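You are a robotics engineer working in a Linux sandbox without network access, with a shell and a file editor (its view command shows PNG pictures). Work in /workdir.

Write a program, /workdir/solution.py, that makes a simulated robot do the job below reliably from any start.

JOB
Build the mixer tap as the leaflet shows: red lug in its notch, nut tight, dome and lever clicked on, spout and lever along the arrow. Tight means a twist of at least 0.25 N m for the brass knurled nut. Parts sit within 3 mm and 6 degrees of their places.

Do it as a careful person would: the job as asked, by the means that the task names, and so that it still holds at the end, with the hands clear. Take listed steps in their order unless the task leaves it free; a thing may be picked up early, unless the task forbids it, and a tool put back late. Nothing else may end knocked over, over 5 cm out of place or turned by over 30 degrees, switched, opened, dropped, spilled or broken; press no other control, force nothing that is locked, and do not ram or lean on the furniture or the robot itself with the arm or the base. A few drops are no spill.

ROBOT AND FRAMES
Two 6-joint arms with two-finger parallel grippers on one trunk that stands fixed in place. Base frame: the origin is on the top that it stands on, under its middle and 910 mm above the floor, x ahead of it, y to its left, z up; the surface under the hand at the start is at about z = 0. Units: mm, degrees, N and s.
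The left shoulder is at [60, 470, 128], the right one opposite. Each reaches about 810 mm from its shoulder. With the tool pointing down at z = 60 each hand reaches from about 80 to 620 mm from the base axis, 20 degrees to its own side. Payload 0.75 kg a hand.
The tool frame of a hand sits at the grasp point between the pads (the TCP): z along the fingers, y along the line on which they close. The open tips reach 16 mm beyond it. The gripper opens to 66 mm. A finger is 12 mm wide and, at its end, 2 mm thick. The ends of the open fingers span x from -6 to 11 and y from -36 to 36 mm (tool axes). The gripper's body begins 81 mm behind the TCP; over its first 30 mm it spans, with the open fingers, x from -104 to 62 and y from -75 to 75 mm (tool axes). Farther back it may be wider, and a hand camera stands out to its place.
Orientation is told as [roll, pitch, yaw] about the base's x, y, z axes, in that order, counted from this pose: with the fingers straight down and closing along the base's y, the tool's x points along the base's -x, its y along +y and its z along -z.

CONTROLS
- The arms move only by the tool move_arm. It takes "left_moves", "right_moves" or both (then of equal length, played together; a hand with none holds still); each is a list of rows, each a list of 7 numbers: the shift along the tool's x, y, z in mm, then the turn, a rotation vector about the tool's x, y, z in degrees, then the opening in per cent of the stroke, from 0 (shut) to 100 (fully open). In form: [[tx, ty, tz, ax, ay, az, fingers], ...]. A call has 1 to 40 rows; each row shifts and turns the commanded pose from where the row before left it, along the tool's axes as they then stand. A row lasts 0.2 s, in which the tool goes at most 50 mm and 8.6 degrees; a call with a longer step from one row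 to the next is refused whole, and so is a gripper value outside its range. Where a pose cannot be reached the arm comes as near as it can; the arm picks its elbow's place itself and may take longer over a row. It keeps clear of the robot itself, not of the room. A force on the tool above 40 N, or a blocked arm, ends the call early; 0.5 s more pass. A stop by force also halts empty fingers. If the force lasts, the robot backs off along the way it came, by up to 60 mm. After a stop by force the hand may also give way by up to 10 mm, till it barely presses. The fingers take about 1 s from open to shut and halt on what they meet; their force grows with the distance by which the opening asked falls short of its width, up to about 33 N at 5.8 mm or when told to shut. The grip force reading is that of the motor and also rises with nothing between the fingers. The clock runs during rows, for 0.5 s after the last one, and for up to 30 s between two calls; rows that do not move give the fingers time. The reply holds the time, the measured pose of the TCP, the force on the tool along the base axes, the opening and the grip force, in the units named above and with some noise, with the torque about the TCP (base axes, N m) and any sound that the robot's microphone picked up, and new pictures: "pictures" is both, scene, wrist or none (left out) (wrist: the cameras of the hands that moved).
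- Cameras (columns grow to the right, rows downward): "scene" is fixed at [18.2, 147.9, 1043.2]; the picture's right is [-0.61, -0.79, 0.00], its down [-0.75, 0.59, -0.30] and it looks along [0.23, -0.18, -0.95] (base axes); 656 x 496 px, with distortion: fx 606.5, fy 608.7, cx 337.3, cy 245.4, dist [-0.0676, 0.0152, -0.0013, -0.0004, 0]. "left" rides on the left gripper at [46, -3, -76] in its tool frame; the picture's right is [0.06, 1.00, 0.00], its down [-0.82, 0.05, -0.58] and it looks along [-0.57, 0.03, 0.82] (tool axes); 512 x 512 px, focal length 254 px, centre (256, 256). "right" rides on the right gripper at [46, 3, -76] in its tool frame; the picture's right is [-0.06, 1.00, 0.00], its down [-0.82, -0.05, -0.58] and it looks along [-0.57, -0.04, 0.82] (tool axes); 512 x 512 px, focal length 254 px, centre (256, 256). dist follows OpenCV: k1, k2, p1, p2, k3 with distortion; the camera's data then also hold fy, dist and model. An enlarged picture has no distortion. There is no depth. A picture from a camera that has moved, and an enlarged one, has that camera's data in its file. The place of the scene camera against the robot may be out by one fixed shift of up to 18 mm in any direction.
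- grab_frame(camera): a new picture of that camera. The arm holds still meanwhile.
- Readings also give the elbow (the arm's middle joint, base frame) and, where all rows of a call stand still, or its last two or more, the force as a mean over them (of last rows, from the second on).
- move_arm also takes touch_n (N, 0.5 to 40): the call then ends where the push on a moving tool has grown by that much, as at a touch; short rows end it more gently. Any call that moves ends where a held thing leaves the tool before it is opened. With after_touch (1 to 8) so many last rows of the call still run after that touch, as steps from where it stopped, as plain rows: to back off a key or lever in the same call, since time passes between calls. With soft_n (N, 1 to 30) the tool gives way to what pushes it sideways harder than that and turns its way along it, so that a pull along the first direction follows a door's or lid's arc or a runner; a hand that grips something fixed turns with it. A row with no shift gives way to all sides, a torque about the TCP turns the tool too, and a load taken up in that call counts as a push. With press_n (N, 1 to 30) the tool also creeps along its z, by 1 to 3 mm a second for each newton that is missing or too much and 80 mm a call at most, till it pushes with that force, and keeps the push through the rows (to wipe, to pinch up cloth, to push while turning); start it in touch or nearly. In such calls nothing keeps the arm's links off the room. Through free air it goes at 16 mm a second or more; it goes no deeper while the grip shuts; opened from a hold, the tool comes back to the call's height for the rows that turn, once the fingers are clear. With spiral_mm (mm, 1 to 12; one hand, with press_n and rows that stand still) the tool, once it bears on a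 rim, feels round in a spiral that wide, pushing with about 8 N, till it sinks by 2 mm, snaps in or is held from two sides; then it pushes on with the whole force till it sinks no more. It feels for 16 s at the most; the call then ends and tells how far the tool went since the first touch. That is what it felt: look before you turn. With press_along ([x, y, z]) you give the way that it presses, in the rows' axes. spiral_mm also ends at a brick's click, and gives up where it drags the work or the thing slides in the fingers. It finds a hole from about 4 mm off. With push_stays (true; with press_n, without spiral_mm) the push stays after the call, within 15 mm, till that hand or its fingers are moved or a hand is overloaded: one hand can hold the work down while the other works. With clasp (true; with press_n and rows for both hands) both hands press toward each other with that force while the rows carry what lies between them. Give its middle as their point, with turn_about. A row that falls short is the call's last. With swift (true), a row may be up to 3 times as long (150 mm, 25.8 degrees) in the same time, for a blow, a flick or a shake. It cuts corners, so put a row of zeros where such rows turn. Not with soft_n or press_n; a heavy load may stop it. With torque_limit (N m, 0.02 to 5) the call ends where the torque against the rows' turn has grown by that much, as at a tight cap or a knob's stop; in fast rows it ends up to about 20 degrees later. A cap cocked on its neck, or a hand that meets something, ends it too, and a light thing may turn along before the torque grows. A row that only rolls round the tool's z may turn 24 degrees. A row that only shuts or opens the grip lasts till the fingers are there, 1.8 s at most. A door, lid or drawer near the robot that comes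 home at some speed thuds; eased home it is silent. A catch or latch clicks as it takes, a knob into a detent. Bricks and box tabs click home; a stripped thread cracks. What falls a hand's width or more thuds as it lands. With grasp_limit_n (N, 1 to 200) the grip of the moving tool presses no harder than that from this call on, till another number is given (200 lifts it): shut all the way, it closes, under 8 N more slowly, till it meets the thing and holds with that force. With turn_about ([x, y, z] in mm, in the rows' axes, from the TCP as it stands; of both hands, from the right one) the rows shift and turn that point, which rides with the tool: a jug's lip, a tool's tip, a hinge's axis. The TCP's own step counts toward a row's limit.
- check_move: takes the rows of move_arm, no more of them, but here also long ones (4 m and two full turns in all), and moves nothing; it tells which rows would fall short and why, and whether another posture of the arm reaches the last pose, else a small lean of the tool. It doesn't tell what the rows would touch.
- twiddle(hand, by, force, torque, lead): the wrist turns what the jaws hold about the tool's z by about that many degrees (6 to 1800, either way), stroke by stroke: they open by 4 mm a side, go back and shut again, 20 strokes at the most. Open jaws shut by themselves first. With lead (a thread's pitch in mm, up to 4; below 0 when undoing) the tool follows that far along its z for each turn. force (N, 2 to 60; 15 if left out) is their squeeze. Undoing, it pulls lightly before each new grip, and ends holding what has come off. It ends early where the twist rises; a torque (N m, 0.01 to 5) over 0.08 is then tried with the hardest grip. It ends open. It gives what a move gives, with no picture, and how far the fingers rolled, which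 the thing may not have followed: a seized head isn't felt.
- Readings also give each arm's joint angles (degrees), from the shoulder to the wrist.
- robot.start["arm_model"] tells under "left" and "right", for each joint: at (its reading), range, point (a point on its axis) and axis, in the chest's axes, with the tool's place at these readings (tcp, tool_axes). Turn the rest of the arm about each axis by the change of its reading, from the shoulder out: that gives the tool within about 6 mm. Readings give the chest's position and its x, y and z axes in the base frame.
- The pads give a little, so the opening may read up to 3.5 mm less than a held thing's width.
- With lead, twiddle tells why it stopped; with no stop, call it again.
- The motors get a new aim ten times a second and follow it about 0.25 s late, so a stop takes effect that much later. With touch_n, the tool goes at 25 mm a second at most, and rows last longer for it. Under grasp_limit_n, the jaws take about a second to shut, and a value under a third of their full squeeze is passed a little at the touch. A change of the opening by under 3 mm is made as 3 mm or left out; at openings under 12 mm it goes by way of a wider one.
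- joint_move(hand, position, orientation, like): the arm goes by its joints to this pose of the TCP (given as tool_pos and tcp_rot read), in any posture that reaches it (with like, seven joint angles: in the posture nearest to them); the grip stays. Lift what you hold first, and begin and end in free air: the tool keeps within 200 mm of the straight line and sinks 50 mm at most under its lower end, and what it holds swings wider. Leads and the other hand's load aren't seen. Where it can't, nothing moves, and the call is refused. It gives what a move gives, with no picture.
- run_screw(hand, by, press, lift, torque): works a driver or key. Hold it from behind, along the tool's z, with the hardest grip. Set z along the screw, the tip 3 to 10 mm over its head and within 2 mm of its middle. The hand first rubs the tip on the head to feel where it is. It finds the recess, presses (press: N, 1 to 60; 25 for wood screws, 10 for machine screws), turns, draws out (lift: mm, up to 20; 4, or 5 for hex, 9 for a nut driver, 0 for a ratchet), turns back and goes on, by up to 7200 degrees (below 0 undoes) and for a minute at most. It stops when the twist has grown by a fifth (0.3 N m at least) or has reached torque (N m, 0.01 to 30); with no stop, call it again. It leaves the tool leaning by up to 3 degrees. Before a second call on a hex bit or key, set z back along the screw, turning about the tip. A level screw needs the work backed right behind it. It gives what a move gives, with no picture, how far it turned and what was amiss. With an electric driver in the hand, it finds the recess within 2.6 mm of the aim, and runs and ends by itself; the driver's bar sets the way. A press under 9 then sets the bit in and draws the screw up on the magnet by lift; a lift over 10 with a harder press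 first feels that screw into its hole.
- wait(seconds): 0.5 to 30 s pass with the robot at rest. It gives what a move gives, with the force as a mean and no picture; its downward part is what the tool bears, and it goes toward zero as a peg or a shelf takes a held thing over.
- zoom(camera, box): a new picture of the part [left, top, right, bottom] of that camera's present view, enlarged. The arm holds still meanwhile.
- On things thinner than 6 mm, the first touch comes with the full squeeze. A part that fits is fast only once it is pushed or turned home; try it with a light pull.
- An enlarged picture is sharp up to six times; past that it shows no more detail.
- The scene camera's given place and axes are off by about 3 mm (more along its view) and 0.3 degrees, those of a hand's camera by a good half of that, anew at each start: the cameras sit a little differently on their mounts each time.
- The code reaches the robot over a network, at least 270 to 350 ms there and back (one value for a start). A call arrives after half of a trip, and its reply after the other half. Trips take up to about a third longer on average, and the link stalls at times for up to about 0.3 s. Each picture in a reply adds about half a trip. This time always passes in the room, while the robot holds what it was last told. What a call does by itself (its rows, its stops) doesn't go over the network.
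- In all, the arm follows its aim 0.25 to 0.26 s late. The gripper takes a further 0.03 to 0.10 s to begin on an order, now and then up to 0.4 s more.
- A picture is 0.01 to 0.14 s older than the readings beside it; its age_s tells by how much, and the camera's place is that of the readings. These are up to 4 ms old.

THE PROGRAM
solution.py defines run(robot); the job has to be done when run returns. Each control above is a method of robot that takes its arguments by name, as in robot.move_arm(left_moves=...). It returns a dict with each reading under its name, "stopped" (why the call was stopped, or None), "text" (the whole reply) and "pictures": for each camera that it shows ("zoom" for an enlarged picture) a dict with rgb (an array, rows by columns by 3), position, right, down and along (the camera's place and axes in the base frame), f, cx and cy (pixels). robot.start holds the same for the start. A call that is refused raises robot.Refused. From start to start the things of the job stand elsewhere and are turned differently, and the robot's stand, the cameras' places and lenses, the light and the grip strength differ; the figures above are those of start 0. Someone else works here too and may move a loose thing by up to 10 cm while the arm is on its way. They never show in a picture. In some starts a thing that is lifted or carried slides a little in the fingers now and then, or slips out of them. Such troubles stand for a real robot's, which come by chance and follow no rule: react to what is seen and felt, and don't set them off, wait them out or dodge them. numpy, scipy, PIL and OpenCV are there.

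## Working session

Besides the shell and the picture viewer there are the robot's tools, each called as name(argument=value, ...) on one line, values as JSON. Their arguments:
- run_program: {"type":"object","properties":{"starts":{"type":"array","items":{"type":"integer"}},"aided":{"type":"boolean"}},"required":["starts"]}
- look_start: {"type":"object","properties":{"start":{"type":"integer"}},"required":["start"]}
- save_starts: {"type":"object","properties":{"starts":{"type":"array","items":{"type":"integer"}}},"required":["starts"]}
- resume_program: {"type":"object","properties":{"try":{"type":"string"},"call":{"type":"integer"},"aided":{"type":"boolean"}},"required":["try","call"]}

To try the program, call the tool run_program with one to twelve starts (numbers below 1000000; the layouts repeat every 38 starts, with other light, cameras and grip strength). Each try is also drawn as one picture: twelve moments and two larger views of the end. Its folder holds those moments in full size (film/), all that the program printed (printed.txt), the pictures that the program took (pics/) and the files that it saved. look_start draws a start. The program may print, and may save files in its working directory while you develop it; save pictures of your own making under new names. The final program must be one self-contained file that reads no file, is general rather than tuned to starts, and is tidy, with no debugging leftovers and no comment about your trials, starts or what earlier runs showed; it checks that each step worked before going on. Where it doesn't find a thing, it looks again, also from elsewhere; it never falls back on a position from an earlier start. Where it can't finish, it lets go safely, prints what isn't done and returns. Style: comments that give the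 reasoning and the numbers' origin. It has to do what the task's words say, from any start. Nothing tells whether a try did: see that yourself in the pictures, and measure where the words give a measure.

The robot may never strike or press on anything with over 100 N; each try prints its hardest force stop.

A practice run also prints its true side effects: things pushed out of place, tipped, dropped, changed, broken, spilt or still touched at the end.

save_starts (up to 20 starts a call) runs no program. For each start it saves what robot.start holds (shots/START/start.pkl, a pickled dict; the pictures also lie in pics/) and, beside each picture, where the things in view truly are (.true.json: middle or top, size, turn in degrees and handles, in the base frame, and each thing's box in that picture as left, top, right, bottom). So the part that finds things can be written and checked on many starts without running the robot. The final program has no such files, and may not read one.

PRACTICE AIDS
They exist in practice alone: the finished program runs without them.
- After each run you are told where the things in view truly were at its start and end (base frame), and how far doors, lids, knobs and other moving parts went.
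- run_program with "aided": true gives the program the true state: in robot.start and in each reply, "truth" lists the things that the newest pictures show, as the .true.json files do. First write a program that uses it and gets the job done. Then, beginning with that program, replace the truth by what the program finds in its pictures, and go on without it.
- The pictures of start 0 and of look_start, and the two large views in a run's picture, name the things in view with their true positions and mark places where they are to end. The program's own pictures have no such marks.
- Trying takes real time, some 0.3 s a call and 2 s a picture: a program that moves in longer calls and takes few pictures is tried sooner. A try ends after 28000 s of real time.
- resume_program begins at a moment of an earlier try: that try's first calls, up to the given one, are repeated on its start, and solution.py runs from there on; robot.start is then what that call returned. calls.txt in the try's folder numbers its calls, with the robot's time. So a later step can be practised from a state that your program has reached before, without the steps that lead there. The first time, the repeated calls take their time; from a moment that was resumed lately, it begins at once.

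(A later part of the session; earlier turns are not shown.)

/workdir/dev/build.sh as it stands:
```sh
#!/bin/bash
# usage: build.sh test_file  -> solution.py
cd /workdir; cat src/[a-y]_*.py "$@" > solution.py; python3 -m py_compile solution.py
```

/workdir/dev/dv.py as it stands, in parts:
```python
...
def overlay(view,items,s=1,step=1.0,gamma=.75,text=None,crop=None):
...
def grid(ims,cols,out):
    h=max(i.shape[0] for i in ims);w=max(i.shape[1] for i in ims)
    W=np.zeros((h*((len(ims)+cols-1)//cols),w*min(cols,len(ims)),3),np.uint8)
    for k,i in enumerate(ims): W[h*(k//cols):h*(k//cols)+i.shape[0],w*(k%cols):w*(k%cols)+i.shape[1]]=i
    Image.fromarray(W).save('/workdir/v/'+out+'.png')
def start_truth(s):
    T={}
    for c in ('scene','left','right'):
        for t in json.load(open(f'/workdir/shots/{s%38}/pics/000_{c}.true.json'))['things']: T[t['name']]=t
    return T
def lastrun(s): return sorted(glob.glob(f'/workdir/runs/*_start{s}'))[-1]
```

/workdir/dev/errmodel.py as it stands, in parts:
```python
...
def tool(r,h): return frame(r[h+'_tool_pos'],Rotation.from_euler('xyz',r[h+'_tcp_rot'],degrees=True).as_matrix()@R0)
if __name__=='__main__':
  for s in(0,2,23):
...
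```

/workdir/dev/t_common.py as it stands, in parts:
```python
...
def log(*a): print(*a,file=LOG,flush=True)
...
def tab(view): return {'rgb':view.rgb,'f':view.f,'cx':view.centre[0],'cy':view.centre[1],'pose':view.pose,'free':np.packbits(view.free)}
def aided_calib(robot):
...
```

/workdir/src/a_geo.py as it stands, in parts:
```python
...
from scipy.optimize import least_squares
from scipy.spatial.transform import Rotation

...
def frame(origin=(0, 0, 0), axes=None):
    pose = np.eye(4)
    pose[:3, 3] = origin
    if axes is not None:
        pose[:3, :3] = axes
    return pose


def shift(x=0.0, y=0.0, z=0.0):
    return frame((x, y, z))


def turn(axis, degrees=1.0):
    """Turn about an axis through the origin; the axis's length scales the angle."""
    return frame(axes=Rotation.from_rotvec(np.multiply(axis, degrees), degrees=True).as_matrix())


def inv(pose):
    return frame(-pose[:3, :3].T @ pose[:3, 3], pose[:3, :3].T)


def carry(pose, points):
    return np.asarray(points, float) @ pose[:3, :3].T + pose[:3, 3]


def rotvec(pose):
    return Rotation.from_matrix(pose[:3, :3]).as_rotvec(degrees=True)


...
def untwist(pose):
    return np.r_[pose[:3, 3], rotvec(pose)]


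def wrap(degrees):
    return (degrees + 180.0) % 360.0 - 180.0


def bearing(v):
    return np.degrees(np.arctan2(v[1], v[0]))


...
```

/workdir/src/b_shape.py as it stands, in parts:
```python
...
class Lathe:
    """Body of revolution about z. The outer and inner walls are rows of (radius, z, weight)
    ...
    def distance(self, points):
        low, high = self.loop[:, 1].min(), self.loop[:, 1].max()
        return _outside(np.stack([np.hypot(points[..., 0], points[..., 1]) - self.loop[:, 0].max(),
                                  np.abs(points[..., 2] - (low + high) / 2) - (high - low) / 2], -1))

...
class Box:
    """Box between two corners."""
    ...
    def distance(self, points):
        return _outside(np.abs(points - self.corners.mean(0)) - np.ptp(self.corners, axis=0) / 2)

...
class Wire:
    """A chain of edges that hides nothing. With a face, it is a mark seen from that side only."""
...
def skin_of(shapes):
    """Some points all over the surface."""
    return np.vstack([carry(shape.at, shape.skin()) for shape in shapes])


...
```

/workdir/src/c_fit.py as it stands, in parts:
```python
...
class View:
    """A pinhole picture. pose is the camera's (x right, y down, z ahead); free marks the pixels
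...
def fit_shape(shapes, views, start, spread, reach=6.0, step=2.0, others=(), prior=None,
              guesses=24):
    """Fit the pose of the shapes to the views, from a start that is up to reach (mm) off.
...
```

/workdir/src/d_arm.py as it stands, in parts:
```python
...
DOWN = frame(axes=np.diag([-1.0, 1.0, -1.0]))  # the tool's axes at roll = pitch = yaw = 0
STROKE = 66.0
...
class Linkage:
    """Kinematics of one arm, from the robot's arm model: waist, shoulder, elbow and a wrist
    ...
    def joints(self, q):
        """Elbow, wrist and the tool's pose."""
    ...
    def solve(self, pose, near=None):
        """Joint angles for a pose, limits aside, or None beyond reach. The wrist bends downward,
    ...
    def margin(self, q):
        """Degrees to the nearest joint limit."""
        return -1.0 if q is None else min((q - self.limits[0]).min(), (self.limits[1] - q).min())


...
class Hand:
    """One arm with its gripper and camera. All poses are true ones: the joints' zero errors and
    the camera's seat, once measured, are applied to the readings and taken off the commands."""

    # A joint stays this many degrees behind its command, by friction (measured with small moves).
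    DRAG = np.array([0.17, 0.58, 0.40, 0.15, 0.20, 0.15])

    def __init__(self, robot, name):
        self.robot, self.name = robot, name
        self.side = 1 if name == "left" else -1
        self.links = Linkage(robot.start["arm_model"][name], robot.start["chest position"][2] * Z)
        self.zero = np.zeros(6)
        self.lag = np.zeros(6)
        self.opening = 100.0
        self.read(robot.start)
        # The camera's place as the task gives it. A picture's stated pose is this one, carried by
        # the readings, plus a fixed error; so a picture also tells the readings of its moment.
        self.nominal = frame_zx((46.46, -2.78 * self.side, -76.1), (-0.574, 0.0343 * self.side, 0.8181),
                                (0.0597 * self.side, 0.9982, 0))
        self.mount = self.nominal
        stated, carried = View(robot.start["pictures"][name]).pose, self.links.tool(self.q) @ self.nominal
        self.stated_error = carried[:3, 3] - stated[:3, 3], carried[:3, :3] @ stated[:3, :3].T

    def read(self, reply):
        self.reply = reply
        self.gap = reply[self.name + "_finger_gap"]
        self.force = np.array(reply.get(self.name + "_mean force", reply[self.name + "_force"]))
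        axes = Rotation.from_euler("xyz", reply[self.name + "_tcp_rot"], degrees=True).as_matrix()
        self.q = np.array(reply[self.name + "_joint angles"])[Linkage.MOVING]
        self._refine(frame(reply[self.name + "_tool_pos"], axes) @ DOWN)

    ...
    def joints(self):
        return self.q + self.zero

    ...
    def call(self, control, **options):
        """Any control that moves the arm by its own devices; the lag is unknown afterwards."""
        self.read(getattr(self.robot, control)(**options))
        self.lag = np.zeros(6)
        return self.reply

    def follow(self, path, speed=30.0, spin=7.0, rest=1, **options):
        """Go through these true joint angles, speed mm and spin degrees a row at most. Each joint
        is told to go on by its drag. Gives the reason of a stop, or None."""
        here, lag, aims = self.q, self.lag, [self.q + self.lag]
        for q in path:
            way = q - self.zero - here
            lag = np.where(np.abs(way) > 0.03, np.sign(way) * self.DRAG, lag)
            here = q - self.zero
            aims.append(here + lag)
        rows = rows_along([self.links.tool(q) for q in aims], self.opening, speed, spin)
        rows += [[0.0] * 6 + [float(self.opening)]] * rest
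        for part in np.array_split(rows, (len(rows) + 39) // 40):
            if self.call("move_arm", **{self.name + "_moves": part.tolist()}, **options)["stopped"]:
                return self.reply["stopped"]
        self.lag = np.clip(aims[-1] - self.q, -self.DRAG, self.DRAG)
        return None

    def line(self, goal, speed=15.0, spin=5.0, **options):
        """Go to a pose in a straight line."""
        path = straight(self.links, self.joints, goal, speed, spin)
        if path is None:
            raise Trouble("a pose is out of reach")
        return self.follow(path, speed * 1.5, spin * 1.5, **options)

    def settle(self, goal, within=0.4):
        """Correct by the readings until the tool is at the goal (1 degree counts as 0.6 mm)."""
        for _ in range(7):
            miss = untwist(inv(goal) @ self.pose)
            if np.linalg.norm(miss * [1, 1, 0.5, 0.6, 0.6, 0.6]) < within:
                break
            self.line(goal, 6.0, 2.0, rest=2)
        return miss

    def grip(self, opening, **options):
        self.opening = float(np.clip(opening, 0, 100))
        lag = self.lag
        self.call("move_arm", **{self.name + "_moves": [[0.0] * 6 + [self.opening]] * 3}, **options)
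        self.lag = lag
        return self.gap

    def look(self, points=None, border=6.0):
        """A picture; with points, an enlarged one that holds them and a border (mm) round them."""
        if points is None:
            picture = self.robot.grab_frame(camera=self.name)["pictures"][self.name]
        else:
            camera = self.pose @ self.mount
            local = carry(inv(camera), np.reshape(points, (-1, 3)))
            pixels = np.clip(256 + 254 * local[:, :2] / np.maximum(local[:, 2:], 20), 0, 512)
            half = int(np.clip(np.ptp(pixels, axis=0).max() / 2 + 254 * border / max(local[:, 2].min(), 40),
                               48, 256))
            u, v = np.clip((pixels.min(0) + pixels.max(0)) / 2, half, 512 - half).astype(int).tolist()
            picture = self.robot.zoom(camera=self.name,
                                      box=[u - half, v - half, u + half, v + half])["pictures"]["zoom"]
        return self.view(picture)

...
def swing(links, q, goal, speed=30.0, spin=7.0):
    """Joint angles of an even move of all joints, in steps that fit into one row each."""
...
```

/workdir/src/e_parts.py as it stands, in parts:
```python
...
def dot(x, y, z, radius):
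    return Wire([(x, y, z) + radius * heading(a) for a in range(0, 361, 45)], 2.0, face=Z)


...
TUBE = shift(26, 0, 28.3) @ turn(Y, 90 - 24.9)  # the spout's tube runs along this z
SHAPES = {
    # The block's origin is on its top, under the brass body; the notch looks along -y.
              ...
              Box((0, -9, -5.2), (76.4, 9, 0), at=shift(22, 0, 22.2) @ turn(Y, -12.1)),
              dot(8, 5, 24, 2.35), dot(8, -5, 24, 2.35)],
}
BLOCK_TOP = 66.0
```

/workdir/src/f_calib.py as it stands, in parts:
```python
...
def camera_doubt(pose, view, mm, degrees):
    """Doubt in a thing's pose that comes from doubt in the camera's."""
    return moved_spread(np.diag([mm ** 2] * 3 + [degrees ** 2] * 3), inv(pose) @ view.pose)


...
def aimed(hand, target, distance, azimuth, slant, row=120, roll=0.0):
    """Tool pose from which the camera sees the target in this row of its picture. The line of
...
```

View /workdir/v/leaf.png

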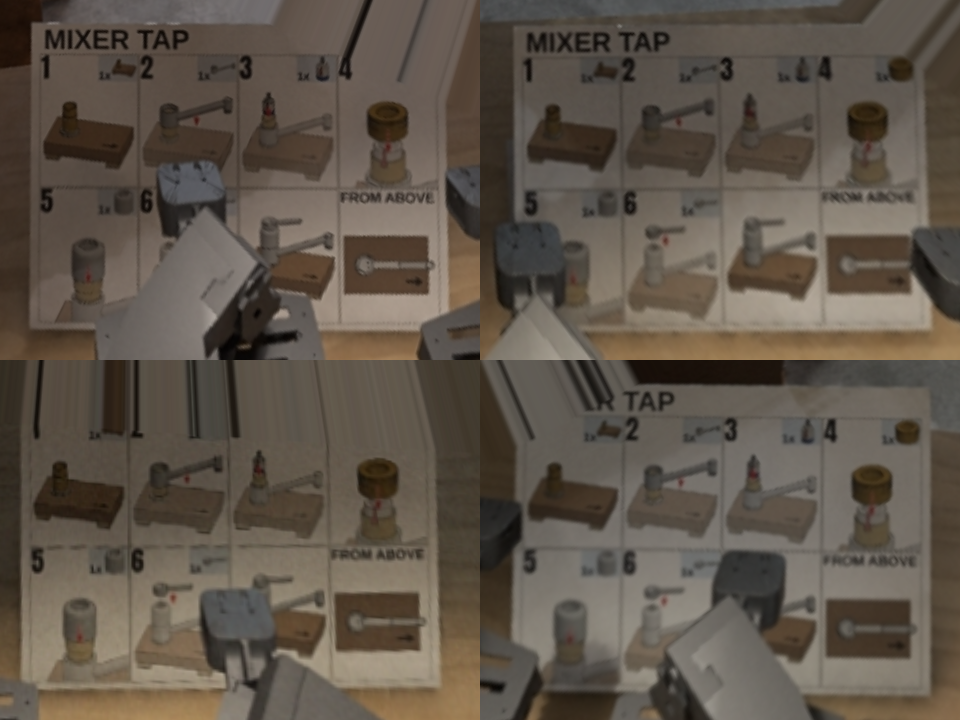

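```bash
cd /workdir; python3 - <<'EOF'
s=open('src/d_arm.py').read()
s=s.replace('''    # A joint stays this many degrees behind its command, by friction (measured with small moves).
    DRAG = np.array([0.17, 0.58, 0.40, 0.15, 0.20, 0.15])
''','''    # A joint stays behind its command, by friction. These degrees are a good half of what small
    # moves show: the rest creeps away, and too much would make the corrections overshoot.
    DRAG = np.array([0.08, 0.38, 0.22, 0.05, 0.08, 0.05])
''')
s=s.replace("np.abs(way) > 0.03","np.abs(way) > 0.07")
s=s.replace('''    def settle(self, goal, within=0.4):
        """Correct by the readings until the tool is at the goal (1 degree counts as 0.6 mm)."""
        for _ in range(7):
            miss = untwist(inv(goal) @ self.pose)
            if np.linalg.norm(miss * [1, 1, 0.5, 0.6, 0.6, 0.6]) < within:
                break
            self.line(goal, 6.0, 2.0, rest=2)
        return miss
''','''    def settle(self, goal, within=1.0, point=(0, 0, 0)):
        """Correct by the readings until a point that rides with the tool is where the goal has
        it. Height counts a third. The joints move in steps of up to 1 mm, so it may take tries."""
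        for _ in range(8):
            miss = (carry(self.pose, point) - carry(goal, point)) * [1, 1, 0.33]
            if np.hypot(np.linalg.norm(miss), 0.7 * np.linalg.norm(rotvec(inv(goal) @ self.pose))) < within:
                break
            self.line(goal, 6.0, 2.0)
''')
s=s.replace('''            local = carry(inv(camera), np.reshape(points, (-1, 3)))
            pixels = np.clip(256 + 254 * local[:, :2] / np.maximum(local[:, 2:], 20), 0, 512)
            half = int(np.clip(np.ptp(pixels, axis=0).max() / 2 + 254 * border / max(local[:, 2].min(), 40),
                               48, 256))
''','''            local = carry(inv(camera), np.reshape(points, (-1, 3)))
            local = np.vstack([local + border * way for way in (X, -X, Y, -Y, Z, -Z)])
            pixels = np.clip(256 + 254 * local[:, :2] / np.maximum(local[:, 2:], 20), 0, 512)
            half = int(np.clip(np.ptp(pixels, axis=0).max() / 2, 48, 256))
''')
s=s.replace('''        self.opening = 100.0
''','''        self.opening = 100.0
        self.load = None  # name of the part in the fingers
        self.hold = None  # its pose in the tool's axes
''')
open('src/d_arm.py','w').write(s)
s=open('src/e_parts.py').read()
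s=s.replace('''              dot(8, 5, 24, 2.35), dot(8, -5, 24, 2.35)],
}
''','''              dot(8, 5, 24, 2.35), dot(8, -5, 24, 2.35)],
    # Things to keep clear of: the leaflet with its printed grid, and the post of the spout's rest.
    "leaflet": [Box((0, -210, 0), (3, 210, 300), at=SHEET)]
    + [Wire(carry(SHEET, [(0, y, 8), (0, y, 272)])) for y in range(-200, 201, 100)]
    + [Wire(carry(SHEET, [(0, -200, z), (0, 200, z)])) for z in (8, 140, 272)],
    "post": [Box((-15, -15, 0), (15, 15, 70))],
}
SKINS = {name: skin_of(shapes) for name, shapes in SHAPES.items()}
''').replace('''SHAPES = {''','''SHEET = turn(Y, 28)  # the leaflet leans back
SHAPES = {''')
open('src/e_parts.py','w').write(s)
EOF
cat > src/g_room.py <<'EOF'
# ---------------------------------------------------------------------------------------------
# Keeping clear: the hand and arm as balls, the room as solids
# ---------------------------------------------------------------------------------------------
# Rows of x, y, z, radius in the tool's axes; a finger's y counts from its pad.
FINGER = np.array([(x, y, z, r) for xs, y, z, r in (
    ((-1, 4, 8), 1.5, 14.5, 1.5), ((-3, 3, 8), 3, 7, 3), ((-3, 7), 5, -3, 5), ((-6, 7), 8, -16, 8),
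    ((-10, 7), 14, -33, 12), ((-14, 6), 20, -55, 16)) for x in xs])
GRIPPER = np.array([(x, y, -99, 20) for x in (-25, 8, 42) for y in (-57, -20, 20, 57)]
                   + [(46, 0, -80, 16), (-55, 0, -103, 22), (-84, 0, -105, 26), (-90, 0, -130, 26)]
                   + [(0, 0, z, 45) for z in (-135, -170, -200)])
# The trunk with its foot, and the arms' bases.
FIXTURES = [Lathe([(48, 0, 0), (48, 30, 0)]), Lathe([(25, 0, 0), (25, 900, 0)])] + [
    Lathe([(75, 0, 0), (75, 170, 0)], at=shift(60, y)) for y in (470, -470)]
BOARD_TOP = 9.0


def arm_balls(hand, q, gap):
    elbow, wrist, tool = hand.links.joints(q)
    finger = FINGER + [0, gap / 2, 0, 0]
    balls = np.vstack([finger, finger * [1, -1, 1, 1], GRIPPER])
    balls[:, :3] = carry(tool, balls[:, :3])
    return np.vstack([balls, np.column_stack([np.linspace(elbow, wrist, 6), np.full(6, 42)])])


def load_balls(name, pose):
    return np.column_stack([carry(pose, SKINS[name]), np.zeros(len(SKINS[name]))])


class Room:
    """Where things are, as far as is known, and how freely an arm moves among them."""

    def __init__(self, hands):
        self.hands = hands
        self.poses = {}

    def gauge(self, hand, skip=(), floor=BOARD_TOP):
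        """A function that gives the clearance of each ball from all but the skipped things."""
        other = self.hands[hand is self.hands[0]]
        beside = arm_balls(other, other.joints, other.gap)[2 * len(FINGER) - 2:]
        solids = [(shape, inv(shape.at)) for shape in FIXTURES] + [
            (shape, inv(pose @ shape.at)) for name, pose in self.poses.items()
            if name not in skip and name != hand.load
            for shape in SHAPES[name] if not isinstance(shape, Wire)]

        def clearance(balls):
            points = balls[..., :3]
            apart = (cdist(points.reshape(-1, 3), beside[:, :3]) - beside[:, 3]).min(1) - 15
            return np.min([points[..., 2] - floor, apart.reshape(points.shape[:-1])] + [
                shape.distance(carry(back, points)) for shape, back in solids], 0) - balls[..., 3]

        return clearance

    def route(self, hand, goal, skip=()):
        """Joint angles of a way to the posture. Where the even swing is not clear by 25 mm (less
        near its ends, if they are tighter), it leads over postures with the arm raised."""
        clearance = self.gauge(hand, skip)

        def free(path):
            balls = [arm_balls(hand, q, hand.gap) for q in path]
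            if hand.load:
                balls = [np.vstack([own, load_balls(hand.load, hand.links.tool(q) @ hand.hold)])
                         for own, q in zip(balls, path)]
            room = clearance(np.array(balls))
            return (room - np.minimum(np.minimum(room[0], room[-1]) - 2, 25)).min()

        def raised(q, by):
            return np.clip(q + [0, -by, 0, 0, by * np.cos(np.radians(q[3])) / 2, 0],
                           hand.links.limits[0] + 5, hand.links.limits[1] - 5)

        best = -np.inf, None
        for first, last in sorted(itertools.product((0, 6, 14, 25, 40), repeat=2), key=sum):
            stops = [hand.joints, raised(hand.joints, first), raised(goal, last), goal]
            path = stops[:1]
            for stop in stops[1:]:
                if np.abs(stop - path[-1]).max() > 0.01:
                    path += swing(hand.links, path[-1], stop, 25.0)
            best = max(best, (free(path), path[1:]), key=lambda found: found[0])
            if best[0] >= 0:
                break
        return best[1] if best[0] > -14 else None


def strain(links, q):
    """Cost of a posture: endless near a joint's limit, near full stretch, or with the wrist so
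    straight that its two rolls line up."""
    if q is None:
        return np.inf
    spare = np.array([links.margin(q) - 3, q[2] - links.crank - 14, q[4] - 18])
    if spare.min() < 0:
        return np.inf
    return np.maximum(1 - spare / [15, 22, 20], 0) ** 2 @ [2, 4, 2] + (q[3] / 90) ** 2 + (q[5] / 200) ** 2


EOF
sed -i 's/^from scipy.spatial.transform/from scipy.spatial.distance import cdist\nfrom scipy.spatial.transform/' src/a_geo.py
python3 - <<'EOF'
exec(open('/workdir/dev/dv.py').read())
st=pickle.load(open('/workdir/shots/0/start.pkl','rb'))
L=Linkage(st['arm_model']['left'],128*Z);print(L.crank,L.shoulder)
for n in ('tap cartridge','brass knurled nut','chrome dome cover','tap lever','swivel spout'):
    d=[];
    for s in range(38):
        t=start_truth(s).get(n)
        if t: d.append((round(min(np.hypot(t['centre'][0]-60,abs(t['centre'][1])-470),999)),round(np.hypot(*t['centre'][:2])),s))
    print(n,sorted(d)[:4],sorted(d,key=lambda x:x[1])[:4])
EOF
```

```text
11.218820119782265 [ 60. 470. 128.]
tap cartridge [(139, 401, 9), (140, 385, 18), (167, 321, 5), (181, 304, 27)] [(395, 112, 32), (335, 147, 12), (344, 148, 7), (410, 152, 24)]
brass knurled nut [(174, 428, 19), (194, 418, 35), (200, 379, 6), (200, 426, 5)] [(236, 311, 16), (273, 331, 29), (241, 349, 24), (303, 353, 0)]
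chrome dome cover [(145, 390, 14), (148, 345, 6), (149, 393, 3), (172, 339, 30)] [(398, 154, 1), (384, 207, 8), (317, 253, 27), (253, 269, 15)]
tap lever [(175, 495, 37), (187, 437, 7), (190, 449, 4), (220, 399, 22)] [(220, 399, 22), (362, 416, 27), (358, 420, 3), (355, 427, 6)]
swivel spout [(235, 384, 10), (237, 409, 15), (249, 341, 22), (265, 445, 20)] [(303, 260, 17), (305, 271, 35), (295, 279, 34), (352, 310, 3)]
```

```bash
cd /workdir; cat > src/h_grasp.py <<'EOF'
# ---------------------------------------------------------------------------------------------
# Choosing a grasp
# ---------------------------------------------------------------------------------------------
PADS = np.array([2.5, 0, 6])  # the middle of the pads, in the tool's axes
# Width between the pads, and the height of their middle on the part: so high that the fingertips
# stay above what the part goes into.
GRIPS = {"spout": (54.4, 42), "cartridge": (35.2, 39), "nut": (48.7, 15), "dome": (55.2, 32),
         "lever": (45, 14)}
# Height of each part's origin over the block's top: where it sits, and where it first meets
# what is there before it.
SEATS = {"spout": (8.6, 93), "cartridge": (64.2, 93), "nut": (79.7, 130.2), "dome": (63, 130.2),
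         "lever": (118, 130.2)}


class Grasp:
    """The tool's pose in the part's axes, the part's width there and a cost."""

    def __init__(self, tool, width, cost):
        self.tool, self.width, self.cost = tool, width, cost
        self.open = min(STROKE, width + 22)


def grasps(name):
    """Grasps across the part's axis, from all round, with the tool leaning about the line on
    which the fingers close. Upright ones come first."""
    width, height = GRIPS[name]
    found = []
    for azimuth, lean in itertools.product(range(0, 360, 15), (0, -8, -16, -25, -35, -45, -55, 10, 20, 32, 45)):
        off_line = abs(wrap(2 * azimuth)) / 2
        if name not in ("spout", "lever") or off_line <= 45:  # no finger on the tube or blade
            found.append(Grasp(shift(z=height) @ turn(Z, azimuth) @ turn(Y, lean) @ DOWN @ shift(*-PADS),
                               width, (lean / 22) ** 2))
    return sorted(found, key=lambda grasp: grasp.cost)


class Reach:
    """Costs of tool poses for one hand, by posture and by how tight the room is there."""

    def __init__(self, room, hand, skip, floor=BOARD_TOP):
        self.hand, self.clearance, self.known = hand, room.gauge(hand, skip, floor), {}

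    def cost(self, poses, gap):
        return max(self._cost(pose, gap) for pose in poses)

    def _cost(self, pose, gap):
        key = (gap, *np.round(pose[:3].ravel() + 1e-4, 2))
        if key not in self.known:
            q = self.hand.links.solve(pose)
            cost = strain(self.hand.links, q)
            if cost < np.inf:
                room = self.clearance(arm_balls(self.hand, q, gap))
                fingers, rest = room[:2 * len(FINGER)].min(), room[2 * len(FINGER):].min()
                cost += np.inf if fingers < 1 or rest < 5 else (
                    3 * max(1 - fingers / 8, 0) ** 2 + 4 * max(1 - rest / 30, 0) ** 2)
            self.known[key] = cost
        return self.known[key]


def choose_grasp(room, name, options, ends, hands=None):
    """The cheapest (hand, grasp, end) with which the part can be taken where it is and brought
    to one of the ends. An end is (cost, poses of the part on its way down). None if there is none."""
    pose, best = room.poses[name], (np.inf, None)
    floor = min(BOARD_TOP, carry(pose, SKINS[name])[:, 2].min())
    for hand in hands or room.hands:
        here, there = Reach(room, hand, [name], floor), Reach(room, hand, [name, *ends.skip])
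        for grasp in options:
            if grasp.cost >= best[0]:
                break
            tool = pose @ grasp.tool
            cost = grasp.cost + here.cost([tool, tool @ shift(z=-45), shift(z=25) @ tool], grasp.open)
            for extra, way in ends.ways if cost < best[0] else ():
                total = cost + extra + there.cost([at @ grasp.tool for at in way], grasp.open)
                if total < best[0]:
                    best = total, (hand, grasp, way[-1])
    return best[1]


class Ends:
    def __init__(self, ways, skip=()):
        self.ways, self.skip = ways, skip


EOF
cat > dev/t_x1.py <<'EOF'
ORDER=('spout','cartridge','nut','dome','lever')
PICS=[]
def keep(tag,v,items): PICS.append((tag,tab(v),[(n,p) for n,p in items]));pickle.dump(PICS,open('pics.pkl','wb'))
def txt(h):
    r=h.reply;extra=[l for l in r['text'].split('\n') if not any(l.startswith(k) for k in('time_s','left_','right_','chest','left joints','right joints'))]
    return f"t={r['time_s']} gap={h.gap} F={h.force} T={r[h.name+'_wrist_torque']} stop={r['stopped']} {extra}"
def guess(name,t):
    c=np.array(t['centre']);P=frame(c)@turn(Z,t['yaw'])
    off={'cartridge':(0,1.5,-33),'nut':(0,0,-14),'dome':(0,0,-27),'lever':(-38,0,-19),'spout':(-86,0,-58)}[name]
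    if t['tilt']>60: return [P@turn(X,a)@shift(*off) for a in(90,-90)]
    return [P@shift(*off)]
def go(room,h,T,skip=()):
    q=h.links.solve(T)
    if strain(h.links,q)==np.inf: return False
    p=room.route(h,q,skip)
    if p is None: log('no route');return False
    r=h.follow(p,33,8)
    if r: log('STOP',r)
    return True
def viewpoints(room,h,c,dist,n=2):
    rad=bearing(c-h.links.shoulder);R=Reach(room,h,[]);out=[]
    for want in (-45,45)[:n]:
        cand=[(R.cost([P],66)+((az-want)/40)**2+((sl-25)/15)**2+(d-dist)/30,i,P) for i,(az,sl,d) in enumerate(itertools.product(range(-120,121,20),(10,25,40),(dist,dist+50))) for P in [aimed(h,c,d,rad+az,sl)]]
        out.append(min(cand)[2])
    return out
def locate(room,h,name,starts,reach=10):
    pts=carry(starts[0],SKINS[name]);c=(pts.min(0)+pts.max(0))/2;V=[]
    for P in viewpoints(room,h,c,280 if name=='spout' else 215):
        go(room,h,P);V.append(h.look(pts,12))
    f=max((fit_shape(SHAPES[name],V,P,(6,6,4,8,8,6),reach=reach,guesses=100) for P in starts),key=lambda f:f.score)
    log('locate',name,round(f.score,2),untwist(f.pose));room.poses[name]=f.pose
    for v in V: keep('loc '+name,v,[(name,f.pose)])
    return f,V
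def built(room,done):
    B=room.poses['block'];sh=list(SHAPES['block'])
    for n in done:
        for s in SHAPES[n]:
            s=copy.copy(s);s.at=inv(B)@room.poses[n]@s.at
            if isinstance(s,Wire): continue
            sh.append(s)
    return sh
import copy
def pick(room,name,hand,grasp):
    h=hand;P=room.poses[name]
    h.opening=grasp.open/.66
    pre=P@grasp.tool@shift(z=-45);go(room,h,pre)
    v=h.look(carry(P,SKINS[name]),8)
    f=fit_shape(SHAPES[name],[v],P,(1.5,1.5,1.5,1,1,1),reach=4);log(' pre fit',round(f.score,2),untwist(inv(P)@f.pose));keep('pre '+name,v,[(name,f.pose)])
    P=room.poses[name]=f.pose
    h.settle(P@grasp.tool@shift(z=-35),1.5);h.line(P@grasp.tool,8);h.settle(P@grasp.tool,1.2)
    log(' at grasp',untwist(inv(P@grasp.tool)@h.pose),txt(h))
    h.grip(0);log(' shut',txt(h));h.load=name;h.hold=inv(h.pose)@P
    inhand(h,'shut')
    h.line(shift(z=30)@h.pose,8);log(' lifted',txt(h));inhand(h,'lifted')
def inhand(h,tag,v=None):
    name=h.load
    v=v or h.look(carry(h.pose@h.hold,SKINS[name][:24] if name=='spout' else SKINS[name]),6)
    f=fit_shape(SHAPES[name],[v],h.pose@h.hold,(2,2,2,3,3,3),reach=4,guesses=60)
    log('  inhand',tag,round(f.score,2),untwist(inv(h.pose@h.hold)@f.pose),np.sqrt(np.diag(f.cov)));h.hold=inv(h.pose)@f.pose;keep(tag+' '+name,v,[(name,f.pose)])
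def rel(room,h): return untwist(inv(room.poses['block'])@h.pose@h.hold)
def see_block(room,h,done,tag):
    B=room.poses['block'];v=h.look(carry(B,[(x,y,z) for x in(-40,40) for y in(-40,40) for z in(0,110)]),5)
    oth=[(SHAPES[h.load],h.pose@h.hold)] if h.load else []
    f=fit_shape(built(room,done),[v],B,camera_doubt(B,v,1,.5)+np.diag(np.square([1.5,1.5,.5,.2,.2,.5])),reach=4,others=oth)
    log('  block',tag,round(f.score,2),round(f.seen),'top moved',carry(inv(B)@f.pose,[0,0,93])-[0,0,93],rotvec(inv(B)@f.pose));keep('blk '+tag,v,[('block',f.pose)]+[(n,f.pose@inv(B)@room.poses[n]) for n in done]+([(h.load,h.pose@h.hold)] if h.load else []))
    for n in done+['block']: room.poses[n]=f.pose@inv(B)@room.poses[n]
def press(room,h,n,rows=5,**kw):
    down=-(h.pose[:3,:3].T@room.poses['block'][:3,2])
    h.call('move_arm',**{h.name+'_moves':[[0.]*6+[h.opening]]*rows},press_n=n,press_along=down.tolist(),**kw)
    log('  press',n,kw,rel(room,h) if h.load else untwist(inv(room.poses['block'])@h.pose)[:3],txt(h))
def check(room,h,name,done,z):
    B=room.poses['block'];P=room.poses[name];V=[]
    for T in viewpoints(room,h,carry(B,[0,0,z]),200): go(room,h,T);V.append(h.look(carry(B,[(x,y,z) for x in(-40,40) for y in(-40,40) for z in(0,150)]),5))
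    f=fit_shape(built(room,done),V,B,(2,2,1,.5,.5,2),reach=5,others=[(SHAPES[name],P)])
    g=fit_shape(SHAPES[name],V,P,(1.5,1.5,4,1.5,1.5,4),reach=8,others=[(built(room,done),f.pose)],guesses=100)
    log('check',name,round(f.score,2),untwist(inv(B)@f.pose),round(g.score,2),untwist(inv(f.pose)@g.pose))
    for n in done+['block']: room.poses[n]=f.pose@inv(B)@room.poses[n]
    room.poses[name]=g.pose
    for v in V: keep('check '+name,v,[('block',f.pose),(name,g.pose)])
def setup(robot):
    H,B,T=aided_calib(robot);room=Room(H);room.poses['block']=B
    t=T['tap leaflet'];room.poses['leaflet']=frame((*t['centre'][:2],0))@turn(Z,t['yaw']+90)@shift(-96.5)
    for n in ORDER: room.poses[n]=guess(n,T[n])[0]
    return H,room,T
def run(robot):
    H,room,T=setup(robot);done=[]
    for name in ORDER:
        h=min(H,key=lambda h:np.linalg.norm(room.poses[name][:3,3]-h.links.shoulder))
        locate(room,h,name,guess(name,T[name]))
        B=room.poses['block'];seat,meet=SEATS[name]
        yaws=[0] if name in('cartridge','lever','spout') else range(0,360,15)
        ends=Ends([(0,[B@shift(z=z)@turn(Z,y) for z in(meet+12,seat)]) for y in yaws],done+['block'])
        opts=grasps(name)
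        if name=='nut': opts=opts[:24]
        hand,grasp,end=choose_grasp(room,name,opts,ends,[h]);log('grasp',hand.name,untwist(grasp.tool@inv(DOWN)),grasp.cost)
        yaw=bearing((inv(B)@end)[:3,0])
        pick(room,name,h,grasp)
        aim=lambda z:room.poses['block']@shift(z=z)@turn(Z,yaw)@inv(h.hold)
        go(room,h,aim(meet+12));inhand(h,'hover');see_block(room,h,done,'hover')
        if name in('nut','dome'):
            h.settle(aim(meet+5),1.2,h.hold[:3,3]);meet=107.7 if name=='dome' else 104.2
        h.settle(aim(meet+4),.8,h.hold[:3,3]);log(' above',rel(room,h),txt(h))
        if name=='spout':
            press(room,h,8,10,spiral_mm=4);inhand(h,'in');press(room,h,8,10);press(room,h,20,10);press(room,h,30,10);inhand(h,'in')
        if name=='cartridge':
            press(room,h,8,10,spiral_mm=4);inhand(h,'in');press(room,h,8,10);inhand(h,'in')
        if name=='nut':
            press(room,h,5,10);inhand(h,'in');press(room,h,8,10,spiral_mm=3);inhand(h,'in')
            for i in range(4):
                h.call('twiddle',hand=h.name,by=720,force=15,torque=0.4,lead=1.5);log(' twiddle',rel(room,h),txt(h))
                if 'twist' in h.reply['text'] or 'torque reached' in h.reply['text']: break
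        if name in('dome','lever'):
            press(room,h,6,10);inhand(h,'in');press(room,h,10,10,spiral_mm=3);press(room,h,20,10);press(room,h,30,10);inhand(h,'in')
        room.poses[name]=h.pose@h.hold
        h.grip(grasp.open/.66);h.load=None;log(' open',txt(h))
        h.line(h.pose@shift(z=-45),8)
        check(room,h,name,done,seat+20);done.append(name)
        if name=='spout': go(room,h,frame([300,h.side*470,280])@DOWN)
    go(room,h,frame([300,h.side*470,280])@DOWN)
EOF
dev/build.sh dev/t_common.py dev/t_x1.py
```

```text
(no output)
```

run_program(starts=[13], aided=true)

```text
start 13: the program crashed; ended at 331 s after 129 calls; force stops 9, the hardest at 48 N; side effects: tap nut was dropped, not set down; tap cartridge was dropped, not set down; picture: runs/013_start13/film.png
truly, at the start (base frame, mm): tap body block middle [297.0, 7.0, 84.0], turned -18.0 degrees; tap cartridge middle [281.0, 172.0, 42.0], turned 44.0 degrees; swivel spout middle [289.0, -200.0, 67.0], turned -2.0 degrees; brass knurled nut middle [297.0, 290.0, 23.0], turned -3.0 degrees; chrome dome cover middle [163.0, 291.0, 36.0], turned 82.0 degrees; tap lever middle [437.0, 307.0, 28.0], turned -64.0 degrees; tap parts board middle [291.0, 0.0, 40.0], turned -92.0 degrees; tap leaflet middle [589.0, -48.0, 133.0], turned -93.0 degrees
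truly, at the end (base frame, mm): tap body block middle [297.0, 6.0, 84.0], turned -18.0 degrees; tap cartridge middle [105.0, 166.0, 16.0], turned -93.0 degrees; swivel spout middle [251.0, -43.0, 112.0], turned -102.0 degrees; brass knurled nut middle [164.0, 80.0, 23.0], turned -48.0 degrees; chrome dome cover middle [163.0, 291.0, 36.0], turned 82.0 degrees; tap lever middle [437.0, 307.0, 28.0], turned -64.0 degrees; tap parts board middle [291.0, -1.0, 40.0], turned -92.0 degrees; tap leaflet middle [589.0, -48.0, 133.0], turned -93.0 degrees
Traceback (most recent call last):
  File "solution.py", line 1076, in run
    h.line(h.pose@shift(z=-45),8)
    ~~~~~~^^^^^^^^^^^^^^^^^^^^^^^
  File "solution.py", line 574, in line
    raise Trouble("a pose is out of reach")
<run_path>.Trouble: a pose is out of reach
```

```bash
cd /workdir; cat $(ls -d runs/*_start13 | tail -1)/log.txt
```

```text
left seat [ 0.38 -1.44 -1.83  0.11  0.22  0.08] 0.654134850210691
 block 0.4 [-0.42 -0.65  1.17 -0.01 -0.06  0.58]
 block 0.4 [ 1.26 -1.05  1.93 -0.33 -0.28  0.4 ]
 block 0.36 [ 1.09 -0.52  3.12 -0.23 -0.53  0.69]
 block 0.38 [ 0.27  0.81  0.67 -0.21 -0.12  0.75]
right seat [-1.87 -0.41  2.12  0.    0.23 -0.18] 0.641959246927087
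 block 0.37 [ 10.16 -15.71  -2.26  -3.22  -1.37   1.37]
 block 0.41 [  8.96 -14.88  -7.32  -2.6   -1.33   2.37]
 block 0.38 [  5.21 -11.7   -1.59  -0.58  -0.02   3.19]
 block 0.38 [  5.2  -11.67  -1.54  -0.51   0.07   3.25]
B [ 3.58  2.61  1.43 -0.19 -0.29 -0.46] rms [1.1  1.08 0.93 1.32 2.46 0.66 1.03 1.15] [-0.68 -0.06  0.19  0.32 -0.19 -1.7 ] [ 0.65  0.41 -1.2  -0.24 -1.3   3.73]
locate spout 0.35 [ 210.35 -196.89   11.06   -0.1    -0.13   -2.59]
grasp right [  0.53   0.53  48.46   6.28 -15.17  44.7 ] 0.5289256198347108
 pre fit 0.44 [ 1.05  2.93  0.11 -0.35 -0.86 -0.31]
 at grasp [ 0.07  0.02  0.95 -0.04 -0.08 -0.33] t=70.9 gap=65.9 F=[-0.3  0.3  1.6] T=[-0.05, 0.04, 0.0] stop=None []
 shut t=72.5 gap=54.5 F=[-0.46 -0.66  3.33] T=[0.21, -0.02, 0.05] stop=None []
  inhand shut 0.54 [ 0.01  0.08  0.2   0.45  0.26 -0.12] [0.15 0.19 0.13 0.22 0.18 0.33]
 lifted t=75.2 gap=54.5 F=[-0.2  0.6 -5.3] T=[0.11, 0.16, 0.06] stop=None []
  inhand lifted 0.43 [-3.02 -2.55 -0.22 -3.12  3.   -0.32] [0.17 0.21 0.13 0.3  0.26 0.36]
  inhand hover 0.12 [ 0.87  0.4  -0.63  0.72  0.83 -0.06] [0.26 0.29 0.25 0.36 0.32 0.65]
  block hover 0.53 674 top moved [-1.34  0.6   0.41] [ 0.38 -0.66 -0.28]
 above [ 0.51 -0.06 96.68 -0.08 -0.08 -0.32] t=85.7 gap=53.8 F=[ 0.8  0.3 -2.3] T=[0.36, 0.18, 0.02] stop=None []
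  press 8 {'spiral_mm': 4} [ 7.73  7.82 89.25  1.91 -0.17 -1.48] t=89.1 gap=53.0 F=[3.3  6.57 3.73] T=[0.14, 0.2, -0.06] stop=stopped in row 10 (right hand): it sank and bears again, or is held from two sides; the commanded pose is now the measured one ['the right tool went since the first touch: [5.9, 2.4, -5.3]', 'stopped in row 10 (right hand): it sank and bears again, or is held from two sides; the commanded pose is now the measured one']
  inhand in 0.09 [-1.47 -0.25  0.53 -0.4   0.16  0.01] [0.25 0.23 0.42 0.39 0.37 0.66]
  press 8 {} [ 9.76 12.18 83.84  2.73  0.04 -2.24] t=92.6 gap=52.8 F=[3.39 7.35 5.16] T=[0.17, 0.32, -0.05] stop=None []
  press 20 {} [11.22 13.98 82.78  5.38  0.02 -2.22] t=95.4 gap=52.8 F=[ 2.8   7.62 13.85] T=[0.04, 0.3, -0.14] stop=None []
  press 30 {} [12.13 15.06 82.59  6.91 -0.95 -1.27] t=98.3 gap=52.8 F=[ 0.29  2.62 26.56] T=[-0.06, 0.18, -0.05] stop=None []
  inhand in 0.1 [ 0.54  0.81 -0.18 -0.39  0.64  0.21] [0.3  0.32 0.39 0.44 0.38 1.24]
 open t=100.5 gap=65.2 F=[ 0.66  5.13 23.76] T=[-0.56, -0.39, 0.06] stop=None []
check spout 0.3 [-0.37 -1.02  0.63 -0.07  0.13  0.15] 0.08 [13.72 16.24 81.64  6.07 -0.69 -1.24]
locate cartridge 0.47 [282.67 173.43  10.52  -0.84  -0.2   43.35]
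grasp left [  1.25  -2.17  45.     0.     0.   -60.  ] 0.0
 pre fit 0.67 [ 0.46  0.07 -0.71  0.09 -0.18 -0.13]
 at grasp [-0.    0.28 -0.21  0.12  0.18  0.27] t=132.5 gap=57.0 F=[ 1.  -1.2  1. ] T=[0.05, 0.09, 0.05] stop=None []
 shut t=134.4 gap=33.2 F=[-0.09  0.26  2.61] T=[-0.1, -0.12, 0.0] stop=None []
  inhand shut 0.67 [ 0.17  2.19 -0.28  0.18  0.08 -0.15] [0.12 0.12 0.33 0.22 0.19 0.99]
 lifted t=137.0 gap=33.2 F=[ 0.1  0.1 -2.9] T=[-0.05, -0.09, -0.03] stop=None []
  inhand lifted 0.66 [ 0.    0.02  0.02  0.01 -0.02 -0.16] [0.12 0.12 0.34 0.22 0.19 1.03]
  inhand hover 0.16 [-3.08  1.24  0.85  1.34  3.1   0.95] [0.18 0.3  0.54 0.4  0.29 1.62]
  block hover 0.24 865 top moved [ 0.72 -1.86 -0.43] [-0.2  -0.01  0.13]
 above [ -1.49  -6.47 120.7   -2.89  -2.09  -0.6 ] t=161.8 gap=33.2 F=[-1.2 -0.6 25.3] T=[0.19, 0.09, 0.02] stop=None ['stops so far: 4, the hardest at 41 N']
  press 8 {'spiral_mm': 4} [ -5.57  -2.37 119.09  -0.57  -0.5   -0.27] t=178.8 gap=33.2 F=[-2.29  0.63 11.05] T=[0.04, 0.03, -0.02] stop=None ['the left tool went since the first touch: [-2.0, 3.0, -1.9]', 'stops so far: 4, the hardest at 41 N']
  inhand in 0.11 [-0.87  1.32  0.31  0.81  1.68 -0.85] [0.24 0.22 0.67 0.45 0.41 1.89]
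  press 8 {} [ -6.82  -0.86 119.18   0.25   1.17  -1.12] t=182.2 gap=33.2 F=[ 2.   -6.12  9.8 ] T=[0.02, -0.03, -0.03] stop=None ['stops so far: 4, the hardest at 41 N']
  inhand in 0.1 [ 0.09  0.58  1.    0.37  0.62 -0.11] [0.29 0.26 0.67 0.47 0.46 1.91]
 open t=185.5 gap=57.2 F=[-1.    2.14 -1.18] T=[-0.04, -0.07, 0.01] stop=None ['heard: thud', 'stops so far: 4, the hardest at 41 N']
check cartridge 0.27 [ 0.98  1.46 -0.2  -0.08  0.49  0.01] 0.09 [ -9.73  -0.7  114.95   1.96   0.69  -3.45]
locate nut 0.63 [300.03 290.71   9.39  -0.18  -0.28  -3.  ]
grasp left [  2.17  -1.25  21.     0.     0.   -30.  ] 0.0
 pre fit 0.68 [-0.72 -0.13 -0.27 -0.13  0.11  0.  ]
 at grasp [-0.13 -0.45  0.77 -0.13  0.07  0.01] t=217.6 gap=65.9 F=[ 0.7  0.9 -2. ] T=[0.0, 0.03, 0.01] stop=None ['stops so far: 4, the hardest at 41 N']
 shut t=219.5 gap=46.2 F=[ 0.24 -0.16 -0.54] T=[-0.04, -0.02, -0.01] stop=None ['stops so far: 4, the hardest at 41 N']
  inhand shut 0.7 [-0.37 -0.22  0.31 -0.17 -0.05 -0.  ] [0.12 0.12 0.15 0.28 0.22 3.  ]
 lifted t=221.9 gap=46.2 F=[-0.5 -0.7 -2.9] T=[-0.04, -0.08, -0.01] stop=None ['stops so far: 4, the hardest at 41 N']
  inhand lifted 0.68 [ 0.08 -0.05 -0.02 -0.11 -0.17  0.  ] [0.12 0.12 0.16 0.28 0.22 3.  ]
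  inhand hover 0.72 [-0.05  0.04  0.04  0.12  0.07 -0.  ] [0.12 0.11 0.15 0.27 0.21 3.  ]
  block hover 0.31 921 top moved [-0.6   0.16 -0.9 ] [-0.51 -0.04  0.06]
 above [  3.74   3.56 141.55  -2.09  -3.38 -13.25] t=260.2 gap=46.4 F=[-3.2  7.1 37.2] T=[0.67, -0.49, 0.39] stop=None ['stops so far: 9, the hardest at 48 N']
  press 5 {} [  3.52   2.75 142.13   0.07  -0.62 -14.07] t=263.1 gap=46.4 F=[-2.87  7.94 11.86] T=[0.21, -0.19, 0.07] stop=None ['stops so far: 9, the hardest at 48 N']
  inhand in 0.69 [ 0.24  0.08  3.58  1.51 -2.35  0.  ] [0.12 0.12 0.15 0.28 0.23 3.  ]
  press 8 {'spiral_mm': 3} [  4.04   4.03 145.72   0.86  -3.21 -17.95] t=280.7 gap=46.4 F=[ 0.02  1.87 10.04] T=[0.15, -0.27, 0.08] stop=None ['the left tool went since the first touch: [0.8, 0.8, -0.1]', 'stops so far: 9, the hardest at 48 N']
  inhand in 0.7 [ 0.02 -0.01  0.02 -0.14 -0.2   0.  ] [0.12 0.12 0.15 0.27 0.23 3.  ]
 twiddle [ -4.43  -1.69 144.78   3.38   1.5  163.59] t=321.7 gap=0.0 F=[-1.22  1.85 -0.04] T=[-0.11, -0.02, -0.01] stop=the grip shut on nothing ['heard: thud', 'stops so far: 9, the hardest at 48 N', 'fingers rolled: 150.0', 'strokes: 2', 'stopped: the grip shut on nothing']
 twiddle [ -4.43  -1.69 144.78   3.38   1.5  163.59] t=324.0 gap=0.0 F=[-1.39  2.   -0.04] T=[-0.11, 0.01, 0.03] stop=the jaws are shut, and hold nothing ['stops so far: 9, the hardest at 48 N', 'fingers rolled: 0.0', 'strokes: 0', 'stopped: the jaws are shut, and hold nothing']
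 twiddle [ -4.33  -1.66 144.78   3.38   1.5  163.59] t=326.4 gap=0.0 F=[-1.14  1.44  0.28] T=[-0.05, 0.03, -0.02] stop=the jaws are shut, and hold nothing ['stops so far: 9, the hardest at 48 N', 'fingers rolled: 0.0', 'strokes: 0', 'stopped: the jaws are shut, and hold nothing']
 twiddle [ -4.3   -1.75 144.78   3.38   1.5  163.59] t=328.7 gap=0.0 F=[-1.35  1.44  0.51] T=[-0.05, 0.03, 0.01] stop=the jaws are shut, and hold nothing ['stops so far: 9, the hardest at 48 N', 'fingers rolled: 0.0', 'strokes: 0', 'stopped: the jaws are shut, and hold nothing']
 open t=331.2 gap=65.9 F=[-1.09  2.33 -0.8 ] T=[-0.03, -0.07, -0.01] stop=None ['stops so far: 9, the hardest at 48 N']
```

```bash
cd /workdir; cat > dev/showp.py <<'EOF'
exec(open('/workdir/dev/dv.py').read())
def untab(d):
    v=View(d,d['pose']);v.free=np.unpackbits(d['free'])[:v.rgb.shape[0]*v.rgb.shape[1]].reshape(v.rgb.shape[:2]);return v
def loadp(r):
    if not str(r).count('_'): r=lastrun(r)
    elif not r.startswith('/'): r='/workdir/runs/'+r
    P=[]
    with open(r+'/pics.pkl','rb') as f:
        try:
            while True:
                x=pickle.load(f);P+=x if isinstance(x,list) else [x]
        except EOFError: pass
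    return P
if __name__=='__main__':
    P=loadp(sys.argv[1])
    if len(sys.argv)==2: print([(i,p[0]) for i,p in enumerate(P)]);sys.exit()
    idx=[]
    for a in sys.argv[2].split(','):
        if a[0].isalpha(): idx+=[i for i,p in enumerate(P) if a in p[0]]
        elif '-' in a[1:]: idx+=range(int(a.split('-')[0]),min(int(a.split('-')[1])+1,len(P)))
        else: idx.append(int(a)%len(P))
    sz=int(sys.argv[3]) if len(sys.argv)>3 else 400
    ims=[]
    for i in idx:
        im=cv2.resize(overlay(untab(P[i][1]),[(SHAPES[n],T) for n,T in P[i][2]],1,.6),(sz,sz),interpolation=cv2.INTER_AREA);cv2.putText(im,f'{i} {P[i][0]}',(3,14),0,.5,(0,255,0),1);ims.append(im)
    grid(ims,1600//sz,'p')
EOF
python3 dev/showp.py 13 0-11
```

```text
(no output)
```

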